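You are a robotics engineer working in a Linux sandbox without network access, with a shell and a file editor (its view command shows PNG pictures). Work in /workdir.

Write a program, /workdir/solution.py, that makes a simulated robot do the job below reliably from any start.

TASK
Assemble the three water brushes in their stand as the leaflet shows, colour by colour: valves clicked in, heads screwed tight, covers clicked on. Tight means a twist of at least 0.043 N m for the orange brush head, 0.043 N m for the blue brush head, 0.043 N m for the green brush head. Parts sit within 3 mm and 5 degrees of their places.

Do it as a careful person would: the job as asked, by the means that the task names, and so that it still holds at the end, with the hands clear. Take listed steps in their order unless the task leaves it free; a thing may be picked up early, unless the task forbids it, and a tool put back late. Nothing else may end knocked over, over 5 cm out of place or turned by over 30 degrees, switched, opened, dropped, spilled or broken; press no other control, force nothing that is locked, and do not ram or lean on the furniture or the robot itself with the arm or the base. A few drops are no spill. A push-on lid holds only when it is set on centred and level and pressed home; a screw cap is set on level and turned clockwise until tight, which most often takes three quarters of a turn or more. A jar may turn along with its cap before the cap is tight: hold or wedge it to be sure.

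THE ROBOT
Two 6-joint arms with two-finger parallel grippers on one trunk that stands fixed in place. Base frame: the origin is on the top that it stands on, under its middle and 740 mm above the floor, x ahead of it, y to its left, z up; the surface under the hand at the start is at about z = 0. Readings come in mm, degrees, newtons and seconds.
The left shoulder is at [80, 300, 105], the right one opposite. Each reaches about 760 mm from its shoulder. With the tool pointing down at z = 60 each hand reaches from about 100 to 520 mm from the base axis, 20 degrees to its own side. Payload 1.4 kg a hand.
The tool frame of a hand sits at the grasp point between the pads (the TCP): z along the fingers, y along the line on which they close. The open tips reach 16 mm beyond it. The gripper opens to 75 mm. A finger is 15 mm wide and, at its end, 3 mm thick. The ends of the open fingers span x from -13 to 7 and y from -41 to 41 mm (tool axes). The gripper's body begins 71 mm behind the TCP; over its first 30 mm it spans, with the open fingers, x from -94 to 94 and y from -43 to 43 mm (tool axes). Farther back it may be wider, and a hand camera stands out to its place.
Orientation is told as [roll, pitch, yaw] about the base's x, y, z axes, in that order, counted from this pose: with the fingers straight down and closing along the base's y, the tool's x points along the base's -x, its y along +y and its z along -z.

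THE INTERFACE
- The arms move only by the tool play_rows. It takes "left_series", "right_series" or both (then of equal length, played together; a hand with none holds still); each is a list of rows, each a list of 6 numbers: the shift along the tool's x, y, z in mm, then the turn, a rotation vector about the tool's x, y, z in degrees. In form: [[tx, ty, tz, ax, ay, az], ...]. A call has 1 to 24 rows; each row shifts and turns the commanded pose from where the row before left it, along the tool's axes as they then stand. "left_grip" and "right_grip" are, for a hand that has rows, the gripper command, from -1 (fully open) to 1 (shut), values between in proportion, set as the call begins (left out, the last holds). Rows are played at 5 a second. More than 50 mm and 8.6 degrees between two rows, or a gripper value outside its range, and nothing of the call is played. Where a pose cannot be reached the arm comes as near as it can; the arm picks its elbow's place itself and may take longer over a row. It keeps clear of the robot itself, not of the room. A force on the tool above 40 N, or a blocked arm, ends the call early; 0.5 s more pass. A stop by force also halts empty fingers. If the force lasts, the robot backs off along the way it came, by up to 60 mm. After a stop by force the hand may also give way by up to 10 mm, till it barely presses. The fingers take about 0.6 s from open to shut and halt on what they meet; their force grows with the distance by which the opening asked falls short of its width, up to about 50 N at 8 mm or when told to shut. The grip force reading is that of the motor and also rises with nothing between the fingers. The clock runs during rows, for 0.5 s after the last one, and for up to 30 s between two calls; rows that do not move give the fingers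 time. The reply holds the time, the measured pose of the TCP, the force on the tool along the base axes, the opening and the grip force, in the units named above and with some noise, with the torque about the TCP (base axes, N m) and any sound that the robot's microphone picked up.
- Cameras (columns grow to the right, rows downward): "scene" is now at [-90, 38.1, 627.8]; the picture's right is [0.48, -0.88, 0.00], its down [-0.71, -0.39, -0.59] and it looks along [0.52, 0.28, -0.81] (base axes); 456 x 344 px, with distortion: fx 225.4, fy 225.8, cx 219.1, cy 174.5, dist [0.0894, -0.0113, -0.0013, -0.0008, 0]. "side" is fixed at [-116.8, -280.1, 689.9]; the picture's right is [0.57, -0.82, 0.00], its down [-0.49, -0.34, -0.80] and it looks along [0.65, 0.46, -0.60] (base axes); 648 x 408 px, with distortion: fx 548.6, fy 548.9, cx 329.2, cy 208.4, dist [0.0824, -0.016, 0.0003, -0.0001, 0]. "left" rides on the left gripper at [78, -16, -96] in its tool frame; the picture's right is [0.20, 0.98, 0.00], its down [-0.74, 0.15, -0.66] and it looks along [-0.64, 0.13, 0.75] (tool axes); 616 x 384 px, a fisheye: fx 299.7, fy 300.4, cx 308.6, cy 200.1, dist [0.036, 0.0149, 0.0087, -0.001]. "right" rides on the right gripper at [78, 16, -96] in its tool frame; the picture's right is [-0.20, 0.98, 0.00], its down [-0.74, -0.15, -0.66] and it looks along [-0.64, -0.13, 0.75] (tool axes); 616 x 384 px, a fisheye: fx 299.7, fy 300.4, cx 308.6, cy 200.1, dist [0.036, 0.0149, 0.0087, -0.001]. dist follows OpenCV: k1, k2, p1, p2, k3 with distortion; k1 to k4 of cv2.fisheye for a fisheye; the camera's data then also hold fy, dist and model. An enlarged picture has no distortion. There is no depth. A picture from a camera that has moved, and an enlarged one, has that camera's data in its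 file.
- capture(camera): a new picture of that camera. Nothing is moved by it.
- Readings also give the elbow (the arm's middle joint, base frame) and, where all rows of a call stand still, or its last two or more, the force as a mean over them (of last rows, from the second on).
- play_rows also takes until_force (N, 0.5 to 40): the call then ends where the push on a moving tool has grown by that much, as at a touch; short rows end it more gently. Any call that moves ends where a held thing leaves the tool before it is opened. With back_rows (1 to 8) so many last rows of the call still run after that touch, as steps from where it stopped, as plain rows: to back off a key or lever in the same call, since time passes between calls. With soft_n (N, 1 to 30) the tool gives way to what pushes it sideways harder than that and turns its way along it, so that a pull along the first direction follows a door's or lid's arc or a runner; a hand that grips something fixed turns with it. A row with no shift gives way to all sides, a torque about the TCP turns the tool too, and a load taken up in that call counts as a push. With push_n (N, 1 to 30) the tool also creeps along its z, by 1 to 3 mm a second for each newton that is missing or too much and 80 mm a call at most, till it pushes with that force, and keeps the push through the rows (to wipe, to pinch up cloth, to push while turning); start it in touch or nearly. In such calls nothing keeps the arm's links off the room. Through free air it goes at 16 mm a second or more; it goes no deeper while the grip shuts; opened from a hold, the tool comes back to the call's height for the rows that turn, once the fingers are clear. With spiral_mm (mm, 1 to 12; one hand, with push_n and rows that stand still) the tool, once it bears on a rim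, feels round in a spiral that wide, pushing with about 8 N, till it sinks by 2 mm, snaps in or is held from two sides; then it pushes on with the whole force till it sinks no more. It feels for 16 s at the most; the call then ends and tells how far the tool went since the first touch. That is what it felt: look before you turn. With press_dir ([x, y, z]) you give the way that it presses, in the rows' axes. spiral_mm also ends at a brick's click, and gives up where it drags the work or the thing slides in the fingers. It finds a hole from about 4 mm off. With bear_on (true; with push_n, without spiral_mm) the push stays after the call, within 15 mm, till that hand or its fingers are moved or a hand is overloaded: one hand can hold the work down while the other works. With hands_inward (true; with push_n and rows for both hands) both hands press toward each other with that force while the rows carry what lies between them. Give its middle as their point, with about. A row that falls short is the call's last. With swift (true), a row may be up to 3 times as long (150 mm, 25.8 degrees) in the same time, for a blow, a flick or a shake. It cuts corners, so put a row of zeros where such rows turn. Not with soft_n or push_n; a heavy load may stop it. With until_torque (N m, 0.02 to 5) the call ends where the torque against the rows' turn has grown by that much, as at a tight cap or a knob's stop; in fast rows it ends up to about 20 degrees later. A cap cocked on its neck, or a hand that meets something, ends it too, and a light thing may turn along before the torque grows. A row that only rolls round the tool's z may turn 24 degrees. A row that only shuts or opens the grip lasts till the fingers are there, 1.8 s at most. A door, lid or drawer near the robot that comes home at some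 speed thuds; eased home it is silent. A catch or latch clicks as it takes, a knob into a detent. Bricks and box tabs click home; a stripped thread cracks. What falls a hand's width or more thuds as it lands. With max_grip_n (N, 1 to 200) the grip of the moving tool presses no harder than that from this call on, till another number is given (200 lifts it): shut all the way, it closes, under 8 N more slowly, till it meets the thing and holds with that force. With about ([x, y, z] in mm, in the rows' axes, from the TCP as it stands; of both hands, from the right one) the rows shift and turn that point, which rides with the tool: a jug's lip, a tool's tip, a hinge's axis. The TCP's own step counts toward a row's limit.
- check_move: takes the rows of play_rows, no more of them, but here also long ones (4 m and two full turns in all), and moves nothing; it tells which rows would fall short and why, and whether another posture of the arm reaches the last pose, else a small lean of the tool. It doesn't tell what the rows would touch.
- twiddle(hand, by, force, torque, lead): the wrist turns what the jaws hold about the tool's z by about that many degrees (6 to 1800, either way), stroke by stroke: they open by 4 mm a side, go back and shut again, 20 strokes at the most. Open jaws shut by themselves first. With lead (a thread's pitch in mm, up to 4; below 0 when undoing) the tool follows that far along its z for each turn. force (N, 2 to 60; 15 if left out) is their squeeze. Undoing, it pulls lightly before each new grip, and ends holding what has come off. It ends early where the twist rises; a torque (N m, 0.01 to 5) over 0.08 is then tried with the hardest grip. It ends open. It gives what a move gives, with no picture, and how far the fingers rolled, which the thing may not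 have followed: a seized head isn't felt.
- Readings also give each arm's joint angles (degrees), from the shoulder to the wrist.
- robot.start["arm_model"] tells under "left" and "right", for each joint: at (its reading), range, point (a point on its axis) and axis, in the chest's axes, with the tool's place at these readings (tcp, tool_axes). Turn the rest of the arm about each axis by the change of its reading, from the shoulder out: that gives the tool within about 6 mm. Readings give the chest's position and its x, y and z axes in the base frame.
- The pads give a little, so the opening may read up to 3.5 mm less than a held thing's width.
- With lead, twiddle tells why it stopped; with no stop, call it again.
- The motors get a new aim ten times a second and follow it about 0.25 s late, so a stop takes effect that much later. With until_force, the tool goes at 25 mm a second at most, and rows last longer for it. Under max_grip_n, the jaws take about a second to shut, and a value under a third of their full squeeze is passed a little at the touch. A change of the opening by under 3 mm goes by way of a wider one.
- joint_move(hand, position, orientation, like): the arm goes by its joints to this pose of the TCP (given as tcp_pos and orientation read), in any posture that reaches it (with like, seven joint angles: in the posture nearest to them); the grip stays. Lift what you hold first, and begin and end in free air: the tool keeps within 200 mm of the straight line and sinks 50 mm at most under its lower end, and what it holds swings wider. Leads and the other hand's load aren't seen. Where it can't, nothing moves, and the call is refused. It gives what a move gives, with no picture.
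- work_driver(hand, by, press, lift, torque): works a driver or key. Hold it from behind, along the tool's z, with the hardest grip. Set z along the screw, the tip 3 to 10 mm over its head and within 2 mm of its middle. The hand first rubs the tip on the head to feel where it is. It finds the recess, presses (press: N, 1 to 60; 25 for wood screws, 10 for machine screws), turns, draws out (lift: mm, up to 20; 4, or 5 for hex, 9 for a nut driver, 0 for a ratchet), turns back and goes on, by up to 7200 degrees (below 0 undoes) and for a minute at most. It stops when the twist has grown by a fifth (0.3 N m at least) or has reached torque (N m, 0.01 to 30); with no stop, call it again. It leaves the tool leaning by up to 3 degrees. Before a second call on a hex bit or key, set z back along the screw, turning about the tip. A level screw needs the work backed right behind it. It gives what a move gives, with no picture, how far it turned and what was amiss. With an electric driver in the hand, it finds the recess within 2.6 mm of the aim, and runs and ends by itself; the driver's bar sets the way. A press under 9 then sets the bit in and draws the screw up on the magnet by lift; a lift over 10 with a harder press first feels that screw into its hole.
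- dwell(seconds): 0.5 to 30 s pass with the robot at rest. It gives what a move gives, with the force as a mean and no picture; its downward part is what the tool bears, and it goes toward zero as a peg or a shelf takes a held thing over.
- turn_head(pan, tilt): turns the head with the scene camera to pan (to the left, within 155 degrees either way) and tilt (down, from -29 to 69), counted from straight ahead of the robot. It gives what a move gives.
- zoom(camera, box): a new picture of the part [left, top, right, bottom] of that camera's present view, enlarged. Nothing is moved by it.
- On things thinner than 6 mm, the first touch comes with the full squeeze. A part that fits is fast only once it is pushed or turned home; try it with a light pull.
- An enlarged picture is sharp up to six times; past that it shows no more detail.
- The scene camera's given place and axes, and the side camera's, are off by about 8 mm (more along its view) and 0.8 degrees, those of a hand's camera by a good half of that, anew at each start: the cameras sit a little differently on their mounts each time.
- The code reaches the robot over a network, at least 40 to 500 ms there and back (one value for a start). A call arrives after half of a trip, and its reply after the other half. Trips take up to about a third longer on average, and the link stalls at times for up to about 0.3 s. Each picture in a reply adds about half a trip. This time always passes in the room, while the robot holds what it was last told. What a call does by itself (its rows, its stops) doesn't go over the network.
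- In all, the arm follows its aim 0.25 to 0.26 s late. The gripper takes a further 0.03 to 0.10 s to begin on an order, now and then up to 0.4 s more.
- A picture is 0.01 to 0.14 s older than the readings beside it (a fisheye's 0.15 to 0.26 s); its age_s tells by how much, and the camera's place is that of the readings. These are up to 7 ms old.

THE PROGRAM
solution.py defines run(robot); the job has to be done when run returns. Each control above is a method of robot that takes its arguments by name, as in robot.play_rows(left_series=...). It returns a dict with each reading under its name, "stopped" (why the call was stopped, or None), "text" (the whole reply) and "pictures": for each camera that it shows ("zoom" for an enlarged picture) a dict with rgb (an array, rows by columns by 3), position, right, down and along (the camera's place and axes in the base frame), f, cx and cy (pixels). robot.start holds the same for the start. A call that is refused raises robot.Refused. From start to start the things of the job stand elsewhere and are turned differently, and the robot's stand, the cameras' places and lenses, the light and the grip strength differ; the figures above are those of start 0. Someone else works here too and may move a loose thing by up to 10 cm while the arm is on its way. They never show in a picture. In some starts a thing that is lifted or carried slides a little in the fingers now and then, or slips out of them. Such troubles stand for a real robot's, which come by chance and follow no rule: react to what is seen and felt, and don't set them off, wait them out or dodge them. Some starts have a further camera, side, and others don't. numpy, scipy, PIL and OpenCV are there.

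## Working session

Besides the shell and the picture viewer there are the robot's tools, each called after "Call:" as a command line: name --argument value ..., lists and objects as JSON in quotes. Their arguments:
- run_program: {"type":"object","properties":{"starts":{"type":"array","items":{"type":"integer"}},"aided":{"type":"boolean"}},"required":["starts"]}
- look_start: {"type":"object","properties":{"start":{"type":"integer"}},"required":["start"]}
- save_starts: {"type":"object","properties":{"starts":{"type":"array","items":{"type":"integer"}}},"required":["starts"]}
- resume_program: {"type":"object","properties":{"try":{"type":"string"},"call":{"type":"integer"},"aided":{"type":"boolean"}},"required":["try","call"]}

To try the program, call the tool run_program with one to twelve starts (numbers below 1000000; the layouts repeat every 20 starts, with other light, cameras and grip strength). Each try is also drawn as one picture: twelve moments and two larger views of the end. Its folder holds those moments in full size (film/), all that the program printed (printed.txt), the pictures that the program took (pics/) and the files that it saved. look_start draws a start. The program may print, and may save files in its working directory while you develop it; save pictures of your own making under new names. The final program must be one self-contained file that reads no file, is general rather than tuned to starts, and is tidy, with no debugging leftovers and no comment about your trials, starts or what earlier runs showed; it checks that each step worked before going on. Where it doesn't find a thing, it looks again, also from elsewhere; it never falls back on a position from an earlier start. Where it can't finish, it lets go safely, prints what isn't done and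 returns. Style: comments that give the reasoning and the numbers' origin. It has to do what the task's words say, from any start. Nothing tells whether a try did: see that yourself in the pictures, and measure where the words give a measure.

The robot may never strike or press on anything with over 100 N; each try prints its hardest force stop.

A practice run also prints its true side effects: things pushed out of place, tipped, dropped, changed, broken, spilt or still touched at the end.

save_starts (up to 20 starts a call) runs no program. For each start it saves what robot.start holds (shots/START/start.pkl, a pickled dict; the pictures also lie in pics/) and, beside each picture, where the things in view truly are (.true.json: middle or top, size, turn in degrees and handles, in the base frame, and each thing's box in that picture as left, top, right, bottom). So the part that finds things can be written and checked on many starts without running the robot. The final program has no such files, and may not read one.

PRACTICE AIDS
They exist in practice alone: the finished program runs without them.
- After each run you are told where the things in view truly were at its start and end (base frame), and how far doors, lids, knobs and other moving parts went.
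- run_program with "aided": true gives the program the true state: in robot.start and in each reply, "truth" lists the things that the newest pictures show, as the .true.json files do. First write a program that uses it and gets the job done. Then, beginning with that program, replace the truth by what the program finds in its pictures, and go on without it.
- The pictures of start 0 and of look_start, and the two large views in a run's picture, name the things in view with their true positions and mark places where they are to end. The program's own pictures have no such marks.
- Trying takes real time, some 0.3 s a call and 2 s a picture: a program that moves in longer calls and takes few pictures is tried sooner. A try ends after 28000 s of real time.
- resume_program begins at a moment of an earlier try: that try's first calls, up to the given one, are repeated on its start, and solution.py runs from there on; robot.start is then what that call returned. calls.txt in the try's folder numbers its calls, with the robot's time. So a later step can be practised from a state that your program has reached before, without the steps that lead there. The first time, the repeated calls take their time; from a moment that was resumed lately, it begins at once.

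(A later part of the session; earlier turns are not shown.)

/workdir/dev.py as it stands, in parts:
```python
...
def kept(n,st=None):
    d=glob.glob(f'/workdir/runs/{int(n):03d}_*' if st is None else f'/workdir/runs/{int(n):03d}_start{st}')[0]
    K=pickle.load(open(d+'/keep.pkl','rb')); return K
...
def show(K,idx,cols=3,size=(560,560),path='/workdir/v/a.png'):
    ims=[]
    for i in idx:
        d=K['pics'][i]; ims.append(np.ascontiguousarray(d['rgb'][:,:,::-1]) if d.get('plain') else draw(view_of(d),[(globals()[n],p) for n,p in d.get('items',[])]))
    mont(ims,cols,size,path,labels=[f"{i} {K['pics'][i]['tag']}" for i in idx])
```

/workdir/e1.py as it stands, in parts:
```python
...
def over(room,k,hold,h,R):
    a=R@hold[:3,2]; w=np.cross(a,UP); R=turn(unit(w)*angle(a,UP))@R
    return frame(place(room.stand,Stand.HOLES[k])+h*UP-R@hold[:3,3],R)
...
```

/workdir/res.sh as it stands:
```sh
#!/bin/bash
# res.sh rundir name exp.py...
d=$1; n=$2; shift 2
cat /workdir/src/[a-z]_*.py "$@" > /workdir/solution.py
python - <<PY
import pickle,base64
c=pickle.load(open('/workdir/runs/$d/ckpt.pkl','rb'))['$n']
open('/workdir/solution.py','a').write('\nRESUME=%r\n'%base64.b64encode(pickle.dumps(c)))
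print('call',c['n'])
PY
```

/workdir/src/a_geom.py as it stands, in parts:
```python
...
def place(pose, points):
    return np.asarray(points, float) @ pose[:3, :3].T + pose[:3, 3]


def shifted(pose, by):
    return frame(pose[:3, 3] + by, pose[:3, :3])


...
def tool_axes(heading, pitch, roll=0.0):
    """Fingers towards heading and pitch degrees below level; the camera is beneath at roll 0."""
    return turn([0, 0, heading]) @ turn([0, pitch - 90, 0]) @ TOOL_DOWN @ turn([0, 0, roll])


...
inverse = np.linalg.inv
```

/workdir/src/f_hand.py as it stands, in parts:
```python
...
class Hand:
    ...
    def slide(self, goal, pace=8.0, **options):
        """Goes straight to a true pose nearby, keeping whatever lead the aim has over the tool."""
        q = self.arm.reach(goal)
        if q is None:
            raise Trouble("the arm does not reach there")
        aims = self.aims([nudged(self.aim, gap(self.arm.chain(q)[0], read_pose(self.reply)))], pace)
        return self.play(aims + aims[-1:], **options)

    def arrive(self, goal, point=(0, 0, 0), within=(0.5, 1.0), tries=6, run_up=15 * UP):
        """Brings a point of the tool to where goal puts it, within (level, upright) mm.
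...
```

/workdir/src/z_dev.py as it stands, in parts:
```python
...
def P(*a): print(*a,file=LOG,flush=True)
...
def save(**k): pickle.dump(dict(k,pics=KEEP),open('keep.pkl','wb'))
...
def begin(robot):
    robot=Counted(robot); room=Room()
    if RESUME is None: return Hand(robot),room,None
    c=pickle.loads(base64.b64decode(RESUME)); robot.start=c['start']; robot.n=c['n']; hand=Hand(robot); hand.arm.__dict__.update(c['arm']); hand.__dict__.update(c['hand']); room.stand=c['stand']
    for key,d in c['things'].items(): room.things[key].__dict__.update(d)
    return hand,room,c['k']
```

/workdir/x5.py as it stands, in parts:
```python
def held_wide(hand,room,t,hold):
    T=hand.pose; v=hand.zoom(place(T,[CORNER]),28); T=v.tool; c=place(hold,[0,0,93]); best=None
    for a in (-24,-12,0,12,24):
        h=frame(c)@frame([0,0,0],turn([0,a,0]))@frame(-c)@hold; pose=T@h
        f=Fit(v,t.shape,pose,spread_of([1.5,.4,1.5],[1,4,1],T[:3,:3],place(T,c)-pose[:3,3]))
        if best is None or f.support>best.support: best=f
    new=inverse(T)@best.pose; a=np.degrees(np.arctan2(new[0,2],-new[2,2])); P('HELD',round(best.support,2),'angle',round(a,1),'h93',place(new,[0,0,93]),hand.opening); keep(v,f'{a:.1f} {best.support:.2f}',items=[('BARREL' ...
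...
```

Call:
run_program --starts '[0,1,2]'

```text
start 0: the program ran to its end; ended at 186 s after 80 calls; force stops 0; side effects: none; picture: runs/023_start0/film.png
truly, at the start (base frame, mm): orange brush barrel middle [721.0, 189.0, 22.0], turned 90.0 degrees; blue brush barrel middle [721.0, 129.0, 22.0], turned 90.0 degrees; green brush barrel middle [721.0, 249.0, 22.0], turned 90.0 degrees; orange brush valve middle [335.0, 130.0, 22.0], turned 180.0 degrees; orange brush head middle [270.0, 250.0, 39.0], turned 180.0 degrees; orange bristle cover middle [205.0, 190.0, 33.0], turned 180.0 degrees; blue brush valve middle [335.0, 250.0, 22.0], turned 180.0 degrees; blue brush head middle [270.0, 190.0, 40.0], turned 180.0 degrees; blue bristle cover middle [205.0, 130.0, 33.0], turned 180.0 degrees; green brush valve middle [335.0, 190.0, 22.0], turned 180.0 degrees; green brush head middle [270.0, 130.0, 42.0], turned 180.0 degrees; green bristle cover middle [205.0, 250.0, 33.0], turned 180.0 degrees; water brush stand middle [485.0, 180.0, 29.0], turned 180.0 degrees; brush project board middle [485.0, 160.0, 12.0], turned 180.0 degrees; water brush leaflet middle [538.0, -149.0, 133.0], turned 178.0 degrees
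truly, at the end (base frame, mm): orange brush barrel middle [721.0, 189.0, 22.0], turned 90.0 degrees; blue brush barrel middle [720.0, 129.0, 23.0], turned -91.0 degrees; green brush barrel middle [706.0, 250.0, 21.0], turned -119.0 degrees; orange brush valve middle [335.0, 130.0, 22.0], turned -180.0 degrees; orange brush head middle [270.0, 250.0, 39.0], turned 180.0 degrees; orange bristle cover middle [205.0, 190.0, 33.0], turned 180.0 degrees; blue brush valve middle [335.0, 250.0, 22.0], turned -180.0 degrees; blue brush head middle [270.0, 190.0, 40.0], turned 180.0 degrees; blue bristle cover middle [205.0, 130.0, 33.0], turned 180.0 degrees; green brush valve middle [335.0, 190.0, 22.0], turned 180.0 degrees; green brush head middle [270.0, 130.0, 42.0], turned 180.0 degrees; green bristle cover middle [205.0, 250.0, 33.0], turned 180.0 degrees; water brush stand middle [485.0, 180.0, 29.0], turned 180.0 degrees; brush project board middle [485.0, 160.0, 12.0], turned 180.0 degrees; water brush leaflet middle [538.0, -149.0, 133.0], turned 178.0 degrees

start 1: the program crashed; ended at 88 s after 30 calls; force stops 0; side effects: brushes board is still touched; picture: runs/023_start1/film.png
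truly, at the start (base frame, mm): orange brush barrel middle [721.0, 189.0, 22.0], turned 90.0 degrees; blue brush barrel middle [721.0, 129.0, 22.0], turned 90.0 degrees; green brush barrel middle [721.0, 249.0, 22.0], turned 90.0 degrees; orange brush valve middle [335.0, 130.0, 22.0], turned 180.0 degrees; orange brush head middle [270.0, 250.0, 39.0], turned 180.0 degrees; orange bristle cover middle [205.0, 190.0, 33.0], turned 180.0 degrees; blue brush valve middle [335.0, 250.0, 22.0], turned 180.0 degrees; blue brush head middle [270.0, 190.0, 40.0], turned 180.0 degrees; blue bristle cover middle [205.0, 130.0, 33.0], turned 180.0 degrees; green brush valve middle [335.0, 190.0, 22.0], turned 180.0 degrees; green brush head middle [270.0, 130.0, 42.0], turned 180.0 degrees; green bristle cover middle [205.0, 250.0, 33.0], turned 180.0 degrees; water brush stand middle [485.0, 180.0, 29.0], turned 180.0 degrees; brush project board middle [485.0, 160.0, 12.0], turned 180.0 degrees; water brush leaflet middle [531.0, -145.0, 133.0], turned -177.0 degrees
truly, at the end (base frame, mm): orange brush barrel middle [721.0, 189.0, 22.0], turned 90.0 degrees; blue brush barrel middle [721.0, 129.0, 22.0], turned 90.0 degrees; green brush barrel middle [721.0, 249.0, 22.0], turned 90.0 degrees; orange brush valve middle [335.0, 130.0, 22.0], turned 180.0 degrees; orange brush head middle [270.0, 250.0, 39.0], turned 180.0 degrees; orange bristle cover middle [205.0, 190.0, 33.0], turned 180.0 degrees; blue brush valve middle [335.0, 250.0, 22.0], turned 180.0 degrees; blue brush head middle [270.0, 190.0, 40.0], turned 180.0 degrees; blue bristle cover middle [205.0, 130.0, 33.0], turned 180.0 degrees; green brush valve middle [335.0, 190.0, 22.0], turned 180.0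 degrees; green brush head middle [270.0, 130.0, 42.0], turned 180.0 degrees; green bristle cover middle [205.0, 250.0, 33.0], turned 180.0 degrees; water brush stand middle [485.0, 180.0, 29.0], turned 180.0 degrees; brush project board middle [485.0, 160.0, 12.0], turned 180.0 degrees; water brush leaflet middle [531.0, -145.0, 133.0], turned -177.0 degrees
Traceback (most recent call last):
  File "solution.py", line 912, in run
    travel(hand,room,G(98.5,-20,p)); see_lying(hand,room,t); hand.arrive(G(98.5,-5,p),CORNER,(2,3)); see_lying(hand,room,t)
                                                             ~~~~~~~~~~~^^^^^^^^^^^^^^^^^^^^^^^^^^^
  File "solution.py", line 643, in arrive
    raise Trouble(f"the arm stopped on its way ({self.reply['stopped'] or 'out of reach'})")
<run_path>.Trouble: the arm stopped on its way (out of reach)

start 2: the program ran to its end; ended at 200 s after 84 calls; force stops 0; side effects: none; picture: runs/023_start2/film.png
truly, at the start (base frame, mm): orange brush barrel middle [721.0, 189.0, 22.0], turned 90.0 degrees; blue brush barrel middle [721.0, 129.0, 22.0], turned 90.0 degrees; green brush barrel middle [721.0, 249.0, 22.0], turned 90.0 degrees; orange brush valve middle [335.0, 130.0, 22.0], turned 180.0 degrees; orange brush head middle [270.0, 250.0, 39.0], turned 180.0 degrees; orange bristle cover middle [205.0, 190.0, 33.0], turned 180.0 degrees; blue brush valve middle [335.0, 250.0, 22.0], turned 180.0 degrees; blue brush head middle [270.0, 190.0, 40.0], turned 180.0 degrees; blue bristle cover middle [205.0, 130.0, 33.0], turned 180.0 degrees; green brush valve middle [335.0, 190.0, 22.0], turned 180.0 degrees; green brush head middle [270.0, 130.0, 42.0], turned 180.0 degrees; green bristle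 cover middle [205.0, 250.0, 33.0], turned 180.0 degrees; water brush stand middle [485.0, 180.0, 29.0], turned 180.0 degrees; water brush leaflet middle [465.0, -142.0, 133.0], turned -177.0 degrees; brush project board middle [485.0, 160.0, 12.0], turned 180.0 degrees
truly, at the end (base frame, mm): orange brush barrel middle [721.0, 189.0, 22.0], turned 90.0 degrees; blue brush barrel middle [718.0, 131.0, 22.0], turned -90.0 degrees; green brush barrel middle [703.0, 250.0, 21.0], turned 122.0 degrees; orange brush valve middle [335.0, 130.0, 22.0], turned 180.0 degrees; orange brush head middle [270.0, 250.0, 39.0], turned 180.0 degrees; orange bristle cover middle [205.0, 190.0, 33.0], turned 180.0 degrees; blue brush valve middle [335.0, 250.0, 22.0], turned 180.0 degrees; blue brush head middle [270.0, 190.0, 40.0], turned 180.0 degrees; blue bristle cover middle [205.0, 130.0, 33.0], turned 180.0 degrees; green brush valve middle [335.0, 190.0, 22.0], turned 180.0 degrees; green brush head middle [270.0, 130.0, 42.0], turned 180.0 degrees; green bristle cover middle [205.0, 250.0, 33.0], turned 180.0 degrees; water brush leaflet middle [465.0, -142.0, 133.0], turned -177.0 degrees; water brush stand middle [485.0, 180.0, 29.0], turned 180.0 degrees; brush project board middle [485.0, 160.0, 12.0], turned 180.0 degrees
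```

```bash
cd /workdir && for s in 0 2; do grep -E 'HELD|pitch|posts|^lying' runs/023_start$s/log.txt | cut -c1-150; done; tail -14 runs/023_start1/log.txt | cut -c1-420;  python -c "
from dev import *
K=kept(23,0); I=[i for i,d in enumerate(K['pics']) if d['tag'][0] in '-0123456789']; show(K,I,5,(390,390))"
```

```text
pitch 48
lying 0.9333442154954741 [ 0.27 -0.64  1.7  -0.    0.08  0.12] [678.33 129.53  20.03]
lying 0.9069119516333614 [-0.17  0.58  0.55  0.   -0.14  0.07] [678.17 130.    20.36]
lying 0.9333148715092232 [-0.32  0.36 -0.12  0.   -0.04 -0.02] [677.84 130.41  20.17]
HELD 0.97 angle 48.1 h93 [-2.33  0.04 13.94] 13.7
HELD 0.98 angle 48.1 h93 [-2.39  0.05 14.01] 13.7
HELD 0.98 angle 48.1 h93 [-2.46  0.06 14.11] 13.7
HELD 0.99 angle 48.1 h93 [-2.42  0.05 14.06] 13.7
HELD 0.98 angle 48.1 h93 [-2.42  0.05 14.07] 13.7
pitch 50
lying 0.8671191288093337 [-0.24  2.35  0.88 -0.    0.08  0.22] [677.83 252.36  19.21]
lying 0.8759206549166497 [-0.46 -0.31  0.58  0.   -0.09  0.01] [677.37 252.03  19.64]
lying 0.8917237212276051 [ 0.03 -0.47 -0.12  0.   -0.06 -0.04] [677.4  251.62  19.43]
lying 0.9511716158665986 [ 2.63 -0.01  0.21  0.   -0.02  0.03] [664.03 251.56  19.6 ]
lying 0.9342919318232826 [ 0.29  0.57 -0.72 -0.    0.04  0.05] [664.32 252.06  18.95]
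HELD 0.96 angle 50.0 h93 [ 5.86 -0.09  3.88] 14.1
HELD 0.96 angle 50.1 h93 [ 5.86 -0.08  3.88] 14.1
HELD 0.98 angle 50.1 h93 [ 5.86 -0.07  3.88] 14.1
HELD 0.97 angle 50.1 h93 [ 5.83 -0.06  3.92] 14.1
HELD 0.97 angle 50.1 h93 [ 5.81 -0.04  3.95] 14.1
pitch 48
lying 0.9146391341825871 [-0.3  -1.15  0.37 -0.    0.13  0.16] [676.47 123.5   18.64]
lying 0.9300276963731718 [-0.01  0.54  0.82  0.   -0.11  0.08] [676.46 123.91  19.28]
lying 0.9252010379294917 [-0.52  0.71  0.06  0.   -0.08  0.03] [675.95 124.58  19.22]
HELD 0.97 angle 48.1 h93 [-2.38  0.22 14.41] 13.7
HELD 0.99 angle 48.1 h93 [-2.42  0.23 14.47] 13.7
HELD 0.98 angle 48.1 h93 [-2.4   0.23 14.44] 13.7
HELD 0.99 angle 48.1 h93 [-2.35  0.22 14.38] 13.7
HELD 0.98 angle 48.1 h93 [-2.39  0.23 14.44] 13.7
pitch 50
lying 0.8972698756286962 [-0.55  0.88 -0.1  -0.    0.16  0.22] [676.52 245.43  18.22]
lying 0.9107441827643803 [ 0.06 -0.88  0.59  0.   -0.08 -0.05] [676.58 244.63  18.68]
lying 0.9315223480550447 [-0.61 -0.39 -0.19  0.   -0.06  0.  ] [675.97 244.24  18.39]
lying 0.3515194986845513 [ 4.79 -1.59  1.47  0.03  0.75 -1.55] [664.8  245.12  21.06]
lying 0.45337792756403095 [ 1.27  1.46 -1.79  0.02  0.5  -0.72] [666.13 247.73  20.07]
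HELD 0.69 angle 46.2 h93 [5.68 0.74 5.43] 14.1
HELD 0.95 angle 45.8 h93 [8.12 0.04 2.33] 14.1
HELD 0.97 angle 45.8 h93 [8.16 0.04 2.28] 14.1
HELD 0.98 angle 45.8 h93 [8.16 0.05 2.28] 14.1
HELD 0.97 angle 45.8 h93 [8.14 0.07 2.3 ] 14.1
pic 6 cal
cal 0.9358485484866508 [ 0.   -0.26 -0.11  3.09 -1.48 -1.26  0.02  0.16  3.56 -1.18 -2.92 -0.46 -0.09  0.15] [469.34 175.75  47.99] 0.7544897533187717
   . 68.1  [412.22 186.75 148.69] lead [-1.   1.3  1.8] F [2.8, 0.9, -1.9] [0.03, -0.06, -0.09] g 75.1 0.0 
   . 72.8  [411.8  180.93 124.7 ] lead [-1.8 -0.  -3.8] F [-0.6, -0.1, 0.3] [0.0, 0.0, -0.02] g 75.1 0.1 
pic 7 cal
cal 0.9692548367976113 [-0.   -0.28 -0.07  2.94 -1.51 -1.18  0.02  0.17  3.43 -1.25 -2.98 -0.48 -0.03  0.12] [469.56 175.63  47.55] 0.7341361548305854
CHECKPOINT cal 25
   . 76.1  [410.92 180.91 123.12] lead [-0.9 -0.1 -2.4] F [-0.5, 0.0, -0.2] [-0.02, -0.05, 0.0] g 29.6 0.0 
pitch 50
   . 82.0  [614.18 133.6  130.83] lead [-1.9 -1.  -1.2] F [-6.1, 3.2, -1.9] [-0.05, -0.05, 0.04] g 29.6 0.0 
   . 85.3  [651.2  125.03  47.26] lead [ 2.4 -1.3 10.4] F [-8.0, 3.5, -1.5] [-0.03, -0.04, -0.05] g 29.6 0.1 
pic 8 lying 0.88
lying 0.8838062345456988 [ 6.38 -2.61  3.33 -0.    0.15  0.14] [672.18 120.82  24.11]
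   . 87.6  [656.02 123.1   54.84] lead [ 4.2 -2.3 -8.8] F [-17.9, 6.4, -0.6] [-0.12, -0.01, -0.05] g 29.6 0.0 left hand out of reach, approached as far as the arm can: row 2 (row 2: the arm is stretched; short by 4.0 mm and 0.0 degrees)
```

View /workdir/v/a.png

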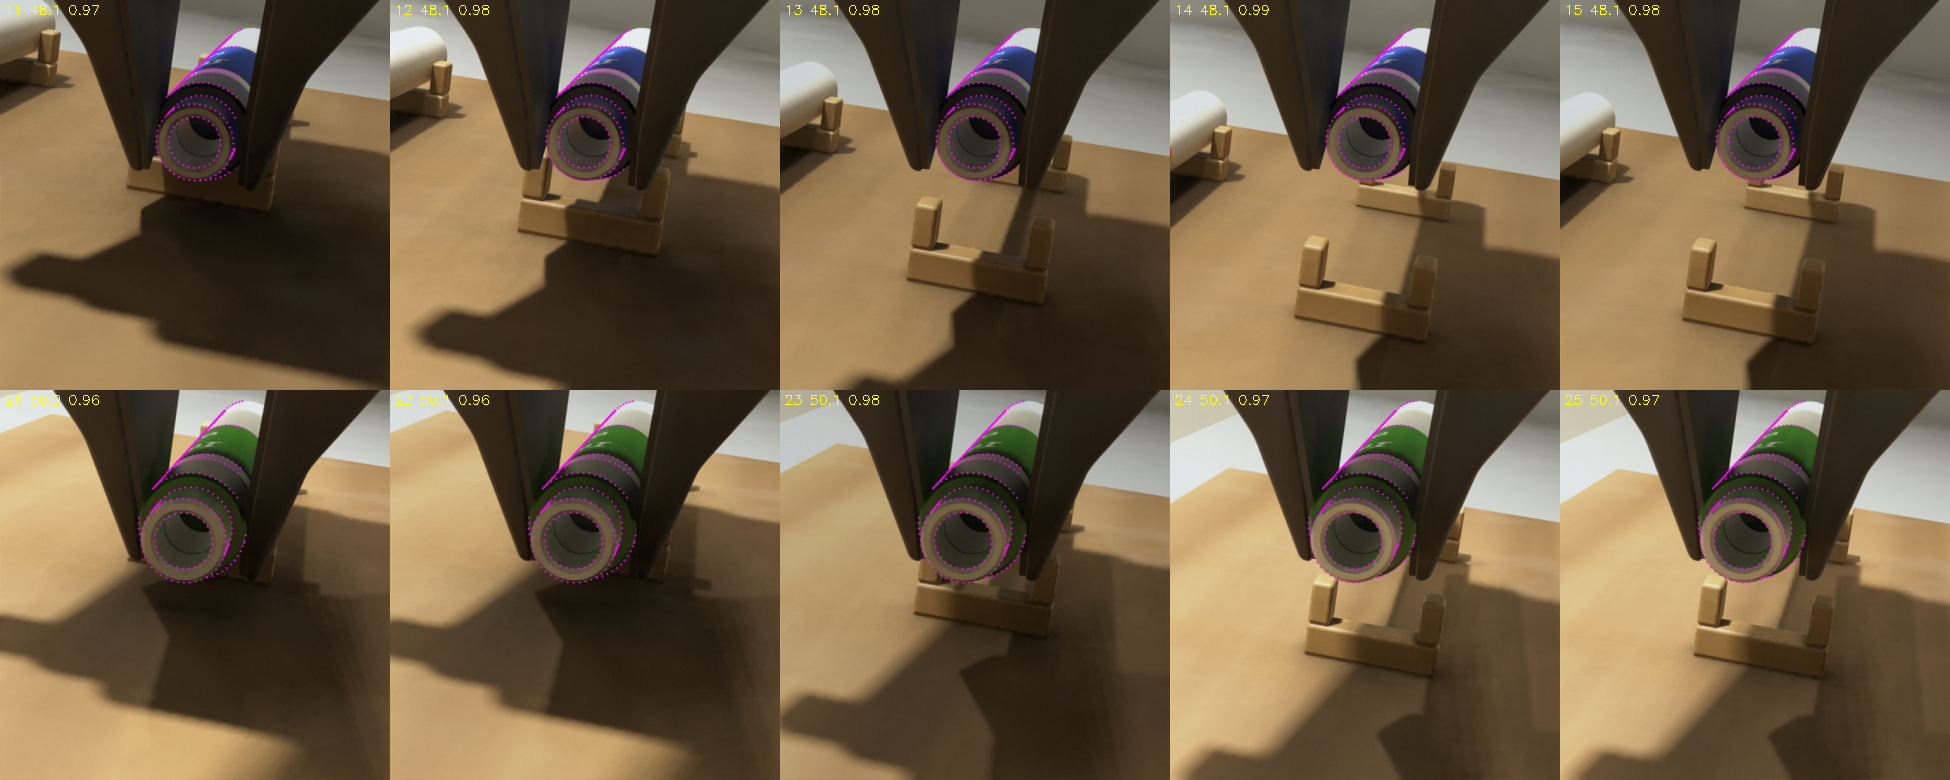

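```bash
cd /workdir && python - <<'EOF'
s=open('x5.py').read(); open('e1.py','a').write(s[:s.index('def run')])
EOF
cat > x4.py <<'EOF'
def run(robot):
    hand,room,K=begin(robot); arm=hand.arm
    try:
        hold=K['hold']; t=b=room.things['blue','barrel']; R=tool_axes(-80,60,180)
        hand.slide(shifted(hand.pose,[0,0,11]),2); hold=held_wide(hand,room,t,hold)
        for off in ([0,0],[1.5,0],[0,1.5],[0,-1.5],[-1.5,0],[0,3],[0,-3],[20,0]):
            hand.arrive(shifted(over(room,1,hold,3,R),np.r_[off,0]),hold[:3,3],(.4,1.5),4); P('OFF',off,place(inverse(room.stand),place(hand.pose,hold[:3,3])))
            for i in range(2):
                hand.slide(shifted(hand.pose,[0,0,-8]),2); P('bottom',place(inverse(room.stand),place(hand.pose,hold[:3,3])))
            hold=held_wide(hand,room,t,hold)
            if off[0]==20:
                for d in ([0,5,0],[0,5,0],[0,-10,0],[0,-10,0]): hand.slide(shifted(hand.pose,d),2); hold=held_wide(hand,room,t,hold)
            hand.slide(shifted(hand.pose,[0,0,25]),4)
    finally: save()
EOF
./res.sh 020_start0 over e1.py x4.py
```

```text
call 62
```

Call:
resume_program --try "020_start0" --call 62

```text
start 0: the program ran to its end; ended at 304 s after 62 calls; force stops 0; side effects: brushes barrel blue is still touched; picture: runs/024_start0/film.png
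truly, at the start (base frame, mm): orange brush barrel middle [721.0, 189.0, 22.0], turned 90.0 degrees; blue brush barrel middle [721.0, 129.0, 22.0], turned 90.0 degrees; green brush barrel middle [721.0, 249.0, 22.0], turned 90.0 degrees; orange brush valve middle [335.0, 130.0, 22.0], turned 180.0 degrees; orange brush head middle [270.0, 250.0, 39.0], turned 180.0 degrees; orange bristle cover middle [205.0, 190.0, 33.0], turned 180.0 degrees; blue brush valve middle [335.0, 250.0, 22.0], turned 180.0 degrees; blue brush head middle [270.0, 190.0, 40.0], turned 180.0 degrees; blue bristle cover middle [205.0, 130.0, 33.0], turned 180.0 degrees; green brush valve middle [335.0, 190.0, 22.0], turned 180.0 degrees; green brush head middle [270.0, 130.0, 42.0], turned 180.0 degrees; green bristle cover middle [205.0, 250.0, 33.0], turned 180.0 degrees; water brush stand middle [485.0, 180.0, 29.0], turned 180.0 degrees; brush project board middle [485.0, 160.0, 12.0], turned 180.0 degrees; water brush leaflet middle [538.0, -149.0, 133.0], turned 178.0 degrees
truly, at the end (base frame, mm): orange brush barrel middle [721.0, 189.0, 22.0], turned 90.0 degrees; blue brush barrel middle [507.0, 170.0, 108.0], turned -85.0 degrees; green brush barrel middle [721.0, 249.0, 22.0], turned 90.0 degrees; orange brush valve middle [335.0, 130.0, 22.0], turned -180.0 degrees; orange brush head middle [270.0, 250.0, 39.0], turned -180.0 degrees; orange bristle cover middle [205.0, 190.0, 33.0], turned 180.0 degrees; blue brush valve middle [335.0, 250.0, 22.0], turned -180.0 degrees; blue brush head middle [270.0, 190.0, 40.0], turned 180.0 degrees; blue bristle cover middle [205.0, 130.0, 33.0], turned 180.0 degrees; green brush valve middle [335.0, 190.0, 22.0], turned -180.0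 degrees; green brush head middle [270.0, 130.0, 42.0], turned 180.0 degrees; green bristle cover middle [205.0, 250.0, 33.0], turned 180.0 degrees; water brush stand middle [485.0, 180.0, 29.0], turned 180.0 degrees; brush project board middle [485.0, 160.0, 12.0], turned 180.0 degrees; water brush leaflet middle [538.0, -149.0, 133.0], turned 178.0 degrees
```

View /workdir/runs/023_start1/film.png

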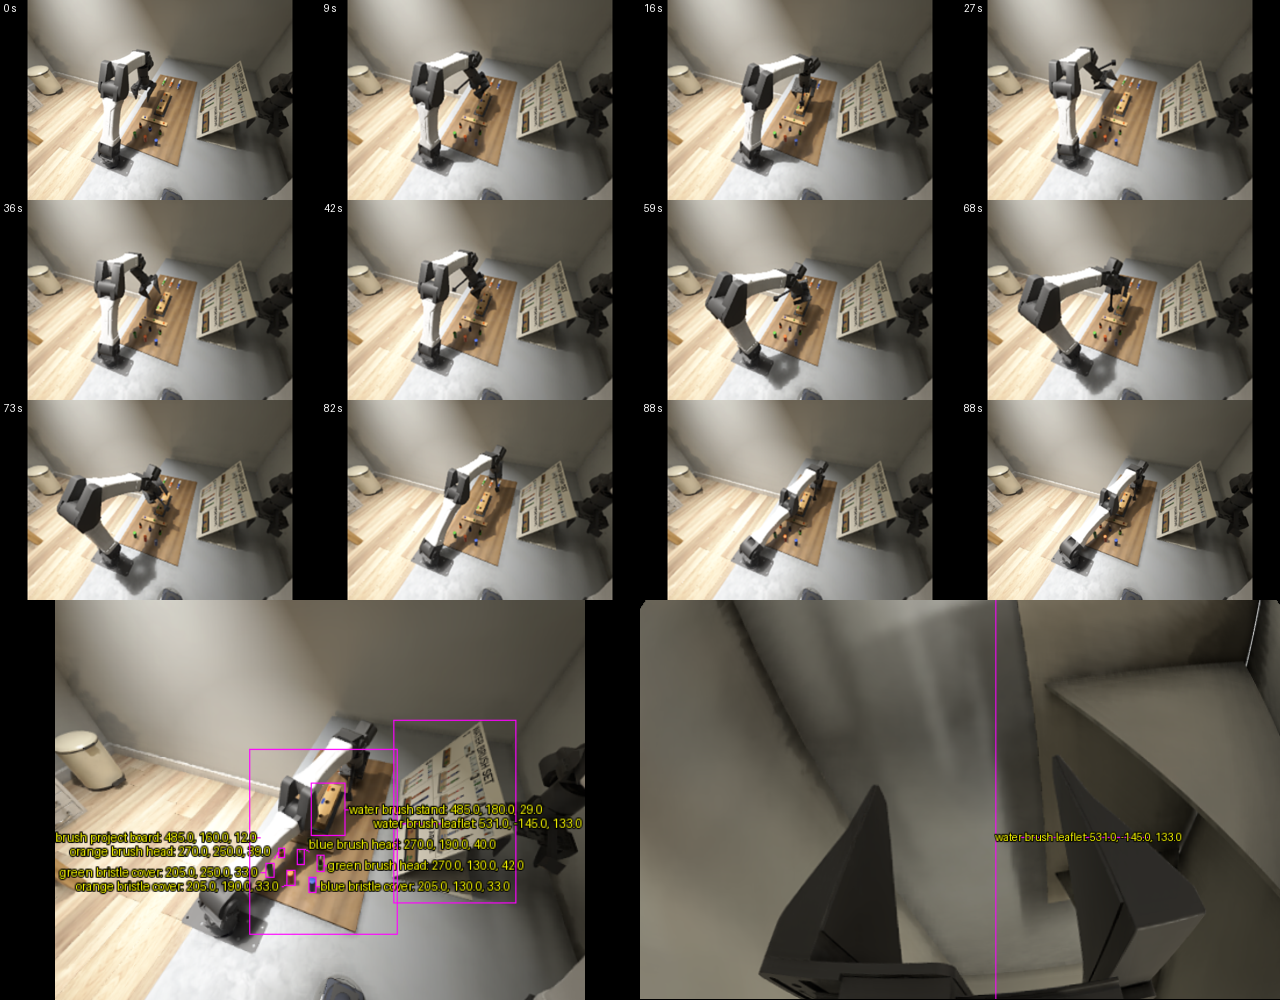

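```bash
cd /workdir; ls; grep -E "OFF|bottom|HELD" runs/024_start0/log.txt | cut -c1-250 | head -80; wc -l src/* e1.py x*.py
```

```text
dev.py
dims.py
e1.py
e2.py
grid.py
kin.py
kinpart.py
kinstudy.pkl
layouts.txt
lib0.py
mk.sh
mont.py
pics
pl.py
poses.py
res.sh
runs
shots
solution.py
src
start0
study.py
study2.py
study3.py
study4.py
study5.py
t1.py
t2.py
t3.py
t4.py
t5.py
t6.py
t7.py
t8.py
v
x1.py
x2.py
x3.py
x4.py
x5.py
HELD 0.97 angle 48.0 h93 [-2.52  0.02 12.74] 13.7
OFF [0, 0] [-0.23 -0.19  2.74]
bottom [ 1.47 -2.06  1.12]
bottom [ 3.64 -6.07  0.9 ]
HELD 0.97 angle 48.1 h93 [-2.5   0.03 12.73] 13.7
OFF [1.5, 0] [1.81 0.55 2.37]
bottom [ 3.38 -1.41  1.18]
bottom [ 5.29 -4.51  0.97]
HELD 0.96 angle 48.2 h93 [-2.46  0.01 12.67] 13.7
OFF [0, 1.5] [0.9  1.73 2.09]
bottom [ 2.27 -1.23  1.34]
bottom [ 4.2  -3.55  1.03]
HELD 0.97 angle 48.4 h93 [-2.49  0.02 12.72] 13.7
OFF [0, -1.5] [-0.01 -1.71  4.14]
bottom [ 2.04 -2.03  1.28]
bottom [ 3.64 -6.24  0.83]
HELD 0.96 angle 48.4 h93 [-2.46  0.02 12.68] 13.7
OFF [-1.5, 0] [-1.4   0.22  3.29]
bottom [-1.86 -0.04 -3.51]
bottom [ -1.86   0.52 -11.58]
HELD 0.96 angle 48.5 h93 [-2.48  0.01 12.7 ] 13.7
OFF [0, 3] [0.14 2.85 4.18]
bottom [1.78 1.48 1.18]
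bottom [ 2.38 -1.16  0.87]
HELD 0.97 angle 48.5 h93 [-2.49  0.02 12.71] 13.7
OFF [0, -3] [ 0.12 -3.26  3.51]
bottom [ 1.88 -5.44  1.3 ]
bottom [ 3.51 -8.11  1.1 ]
HELD 0.96 angle 48.6 h93 [-2.46  0.02 12.69] 13.7
OFF [20, 0] [19.98 -0.04  3.21]
bottom [21.21 -2.59  1.7 ]
bottom [22.81 -4.9   0.85]
HELD 0.97 angle 48.7 h93 [-2.48  0.02 12.71] 13.7
HELD 0.97 angle 48.7 h93 [-2.47  0.02 12.7 ] 13.7
HELD 0.97 angle 48.7 h93 [-2.45  0.01 12.67] 13.7
HELD 0.97 angle 48.7 h93 [-2.45  0.01 12.67] 13.7
HELD 0.96 angle 48.9 h93 [-2.51  0.02 12.75] 13.7
   74 src/a_geom.py
  115 src/b_arm.py
  186 src/c_view.py
  111 src/d_shapes.py
   42 src/e_calib.py
  124 src/f_hand.py
   87 src/g_room.py
   62 src/z_dev.py
  101 e1.py
   11 x1.py
   13 x2.py
   15 x3.py
   14 x4.py
   31 x5.py
  986 total
```

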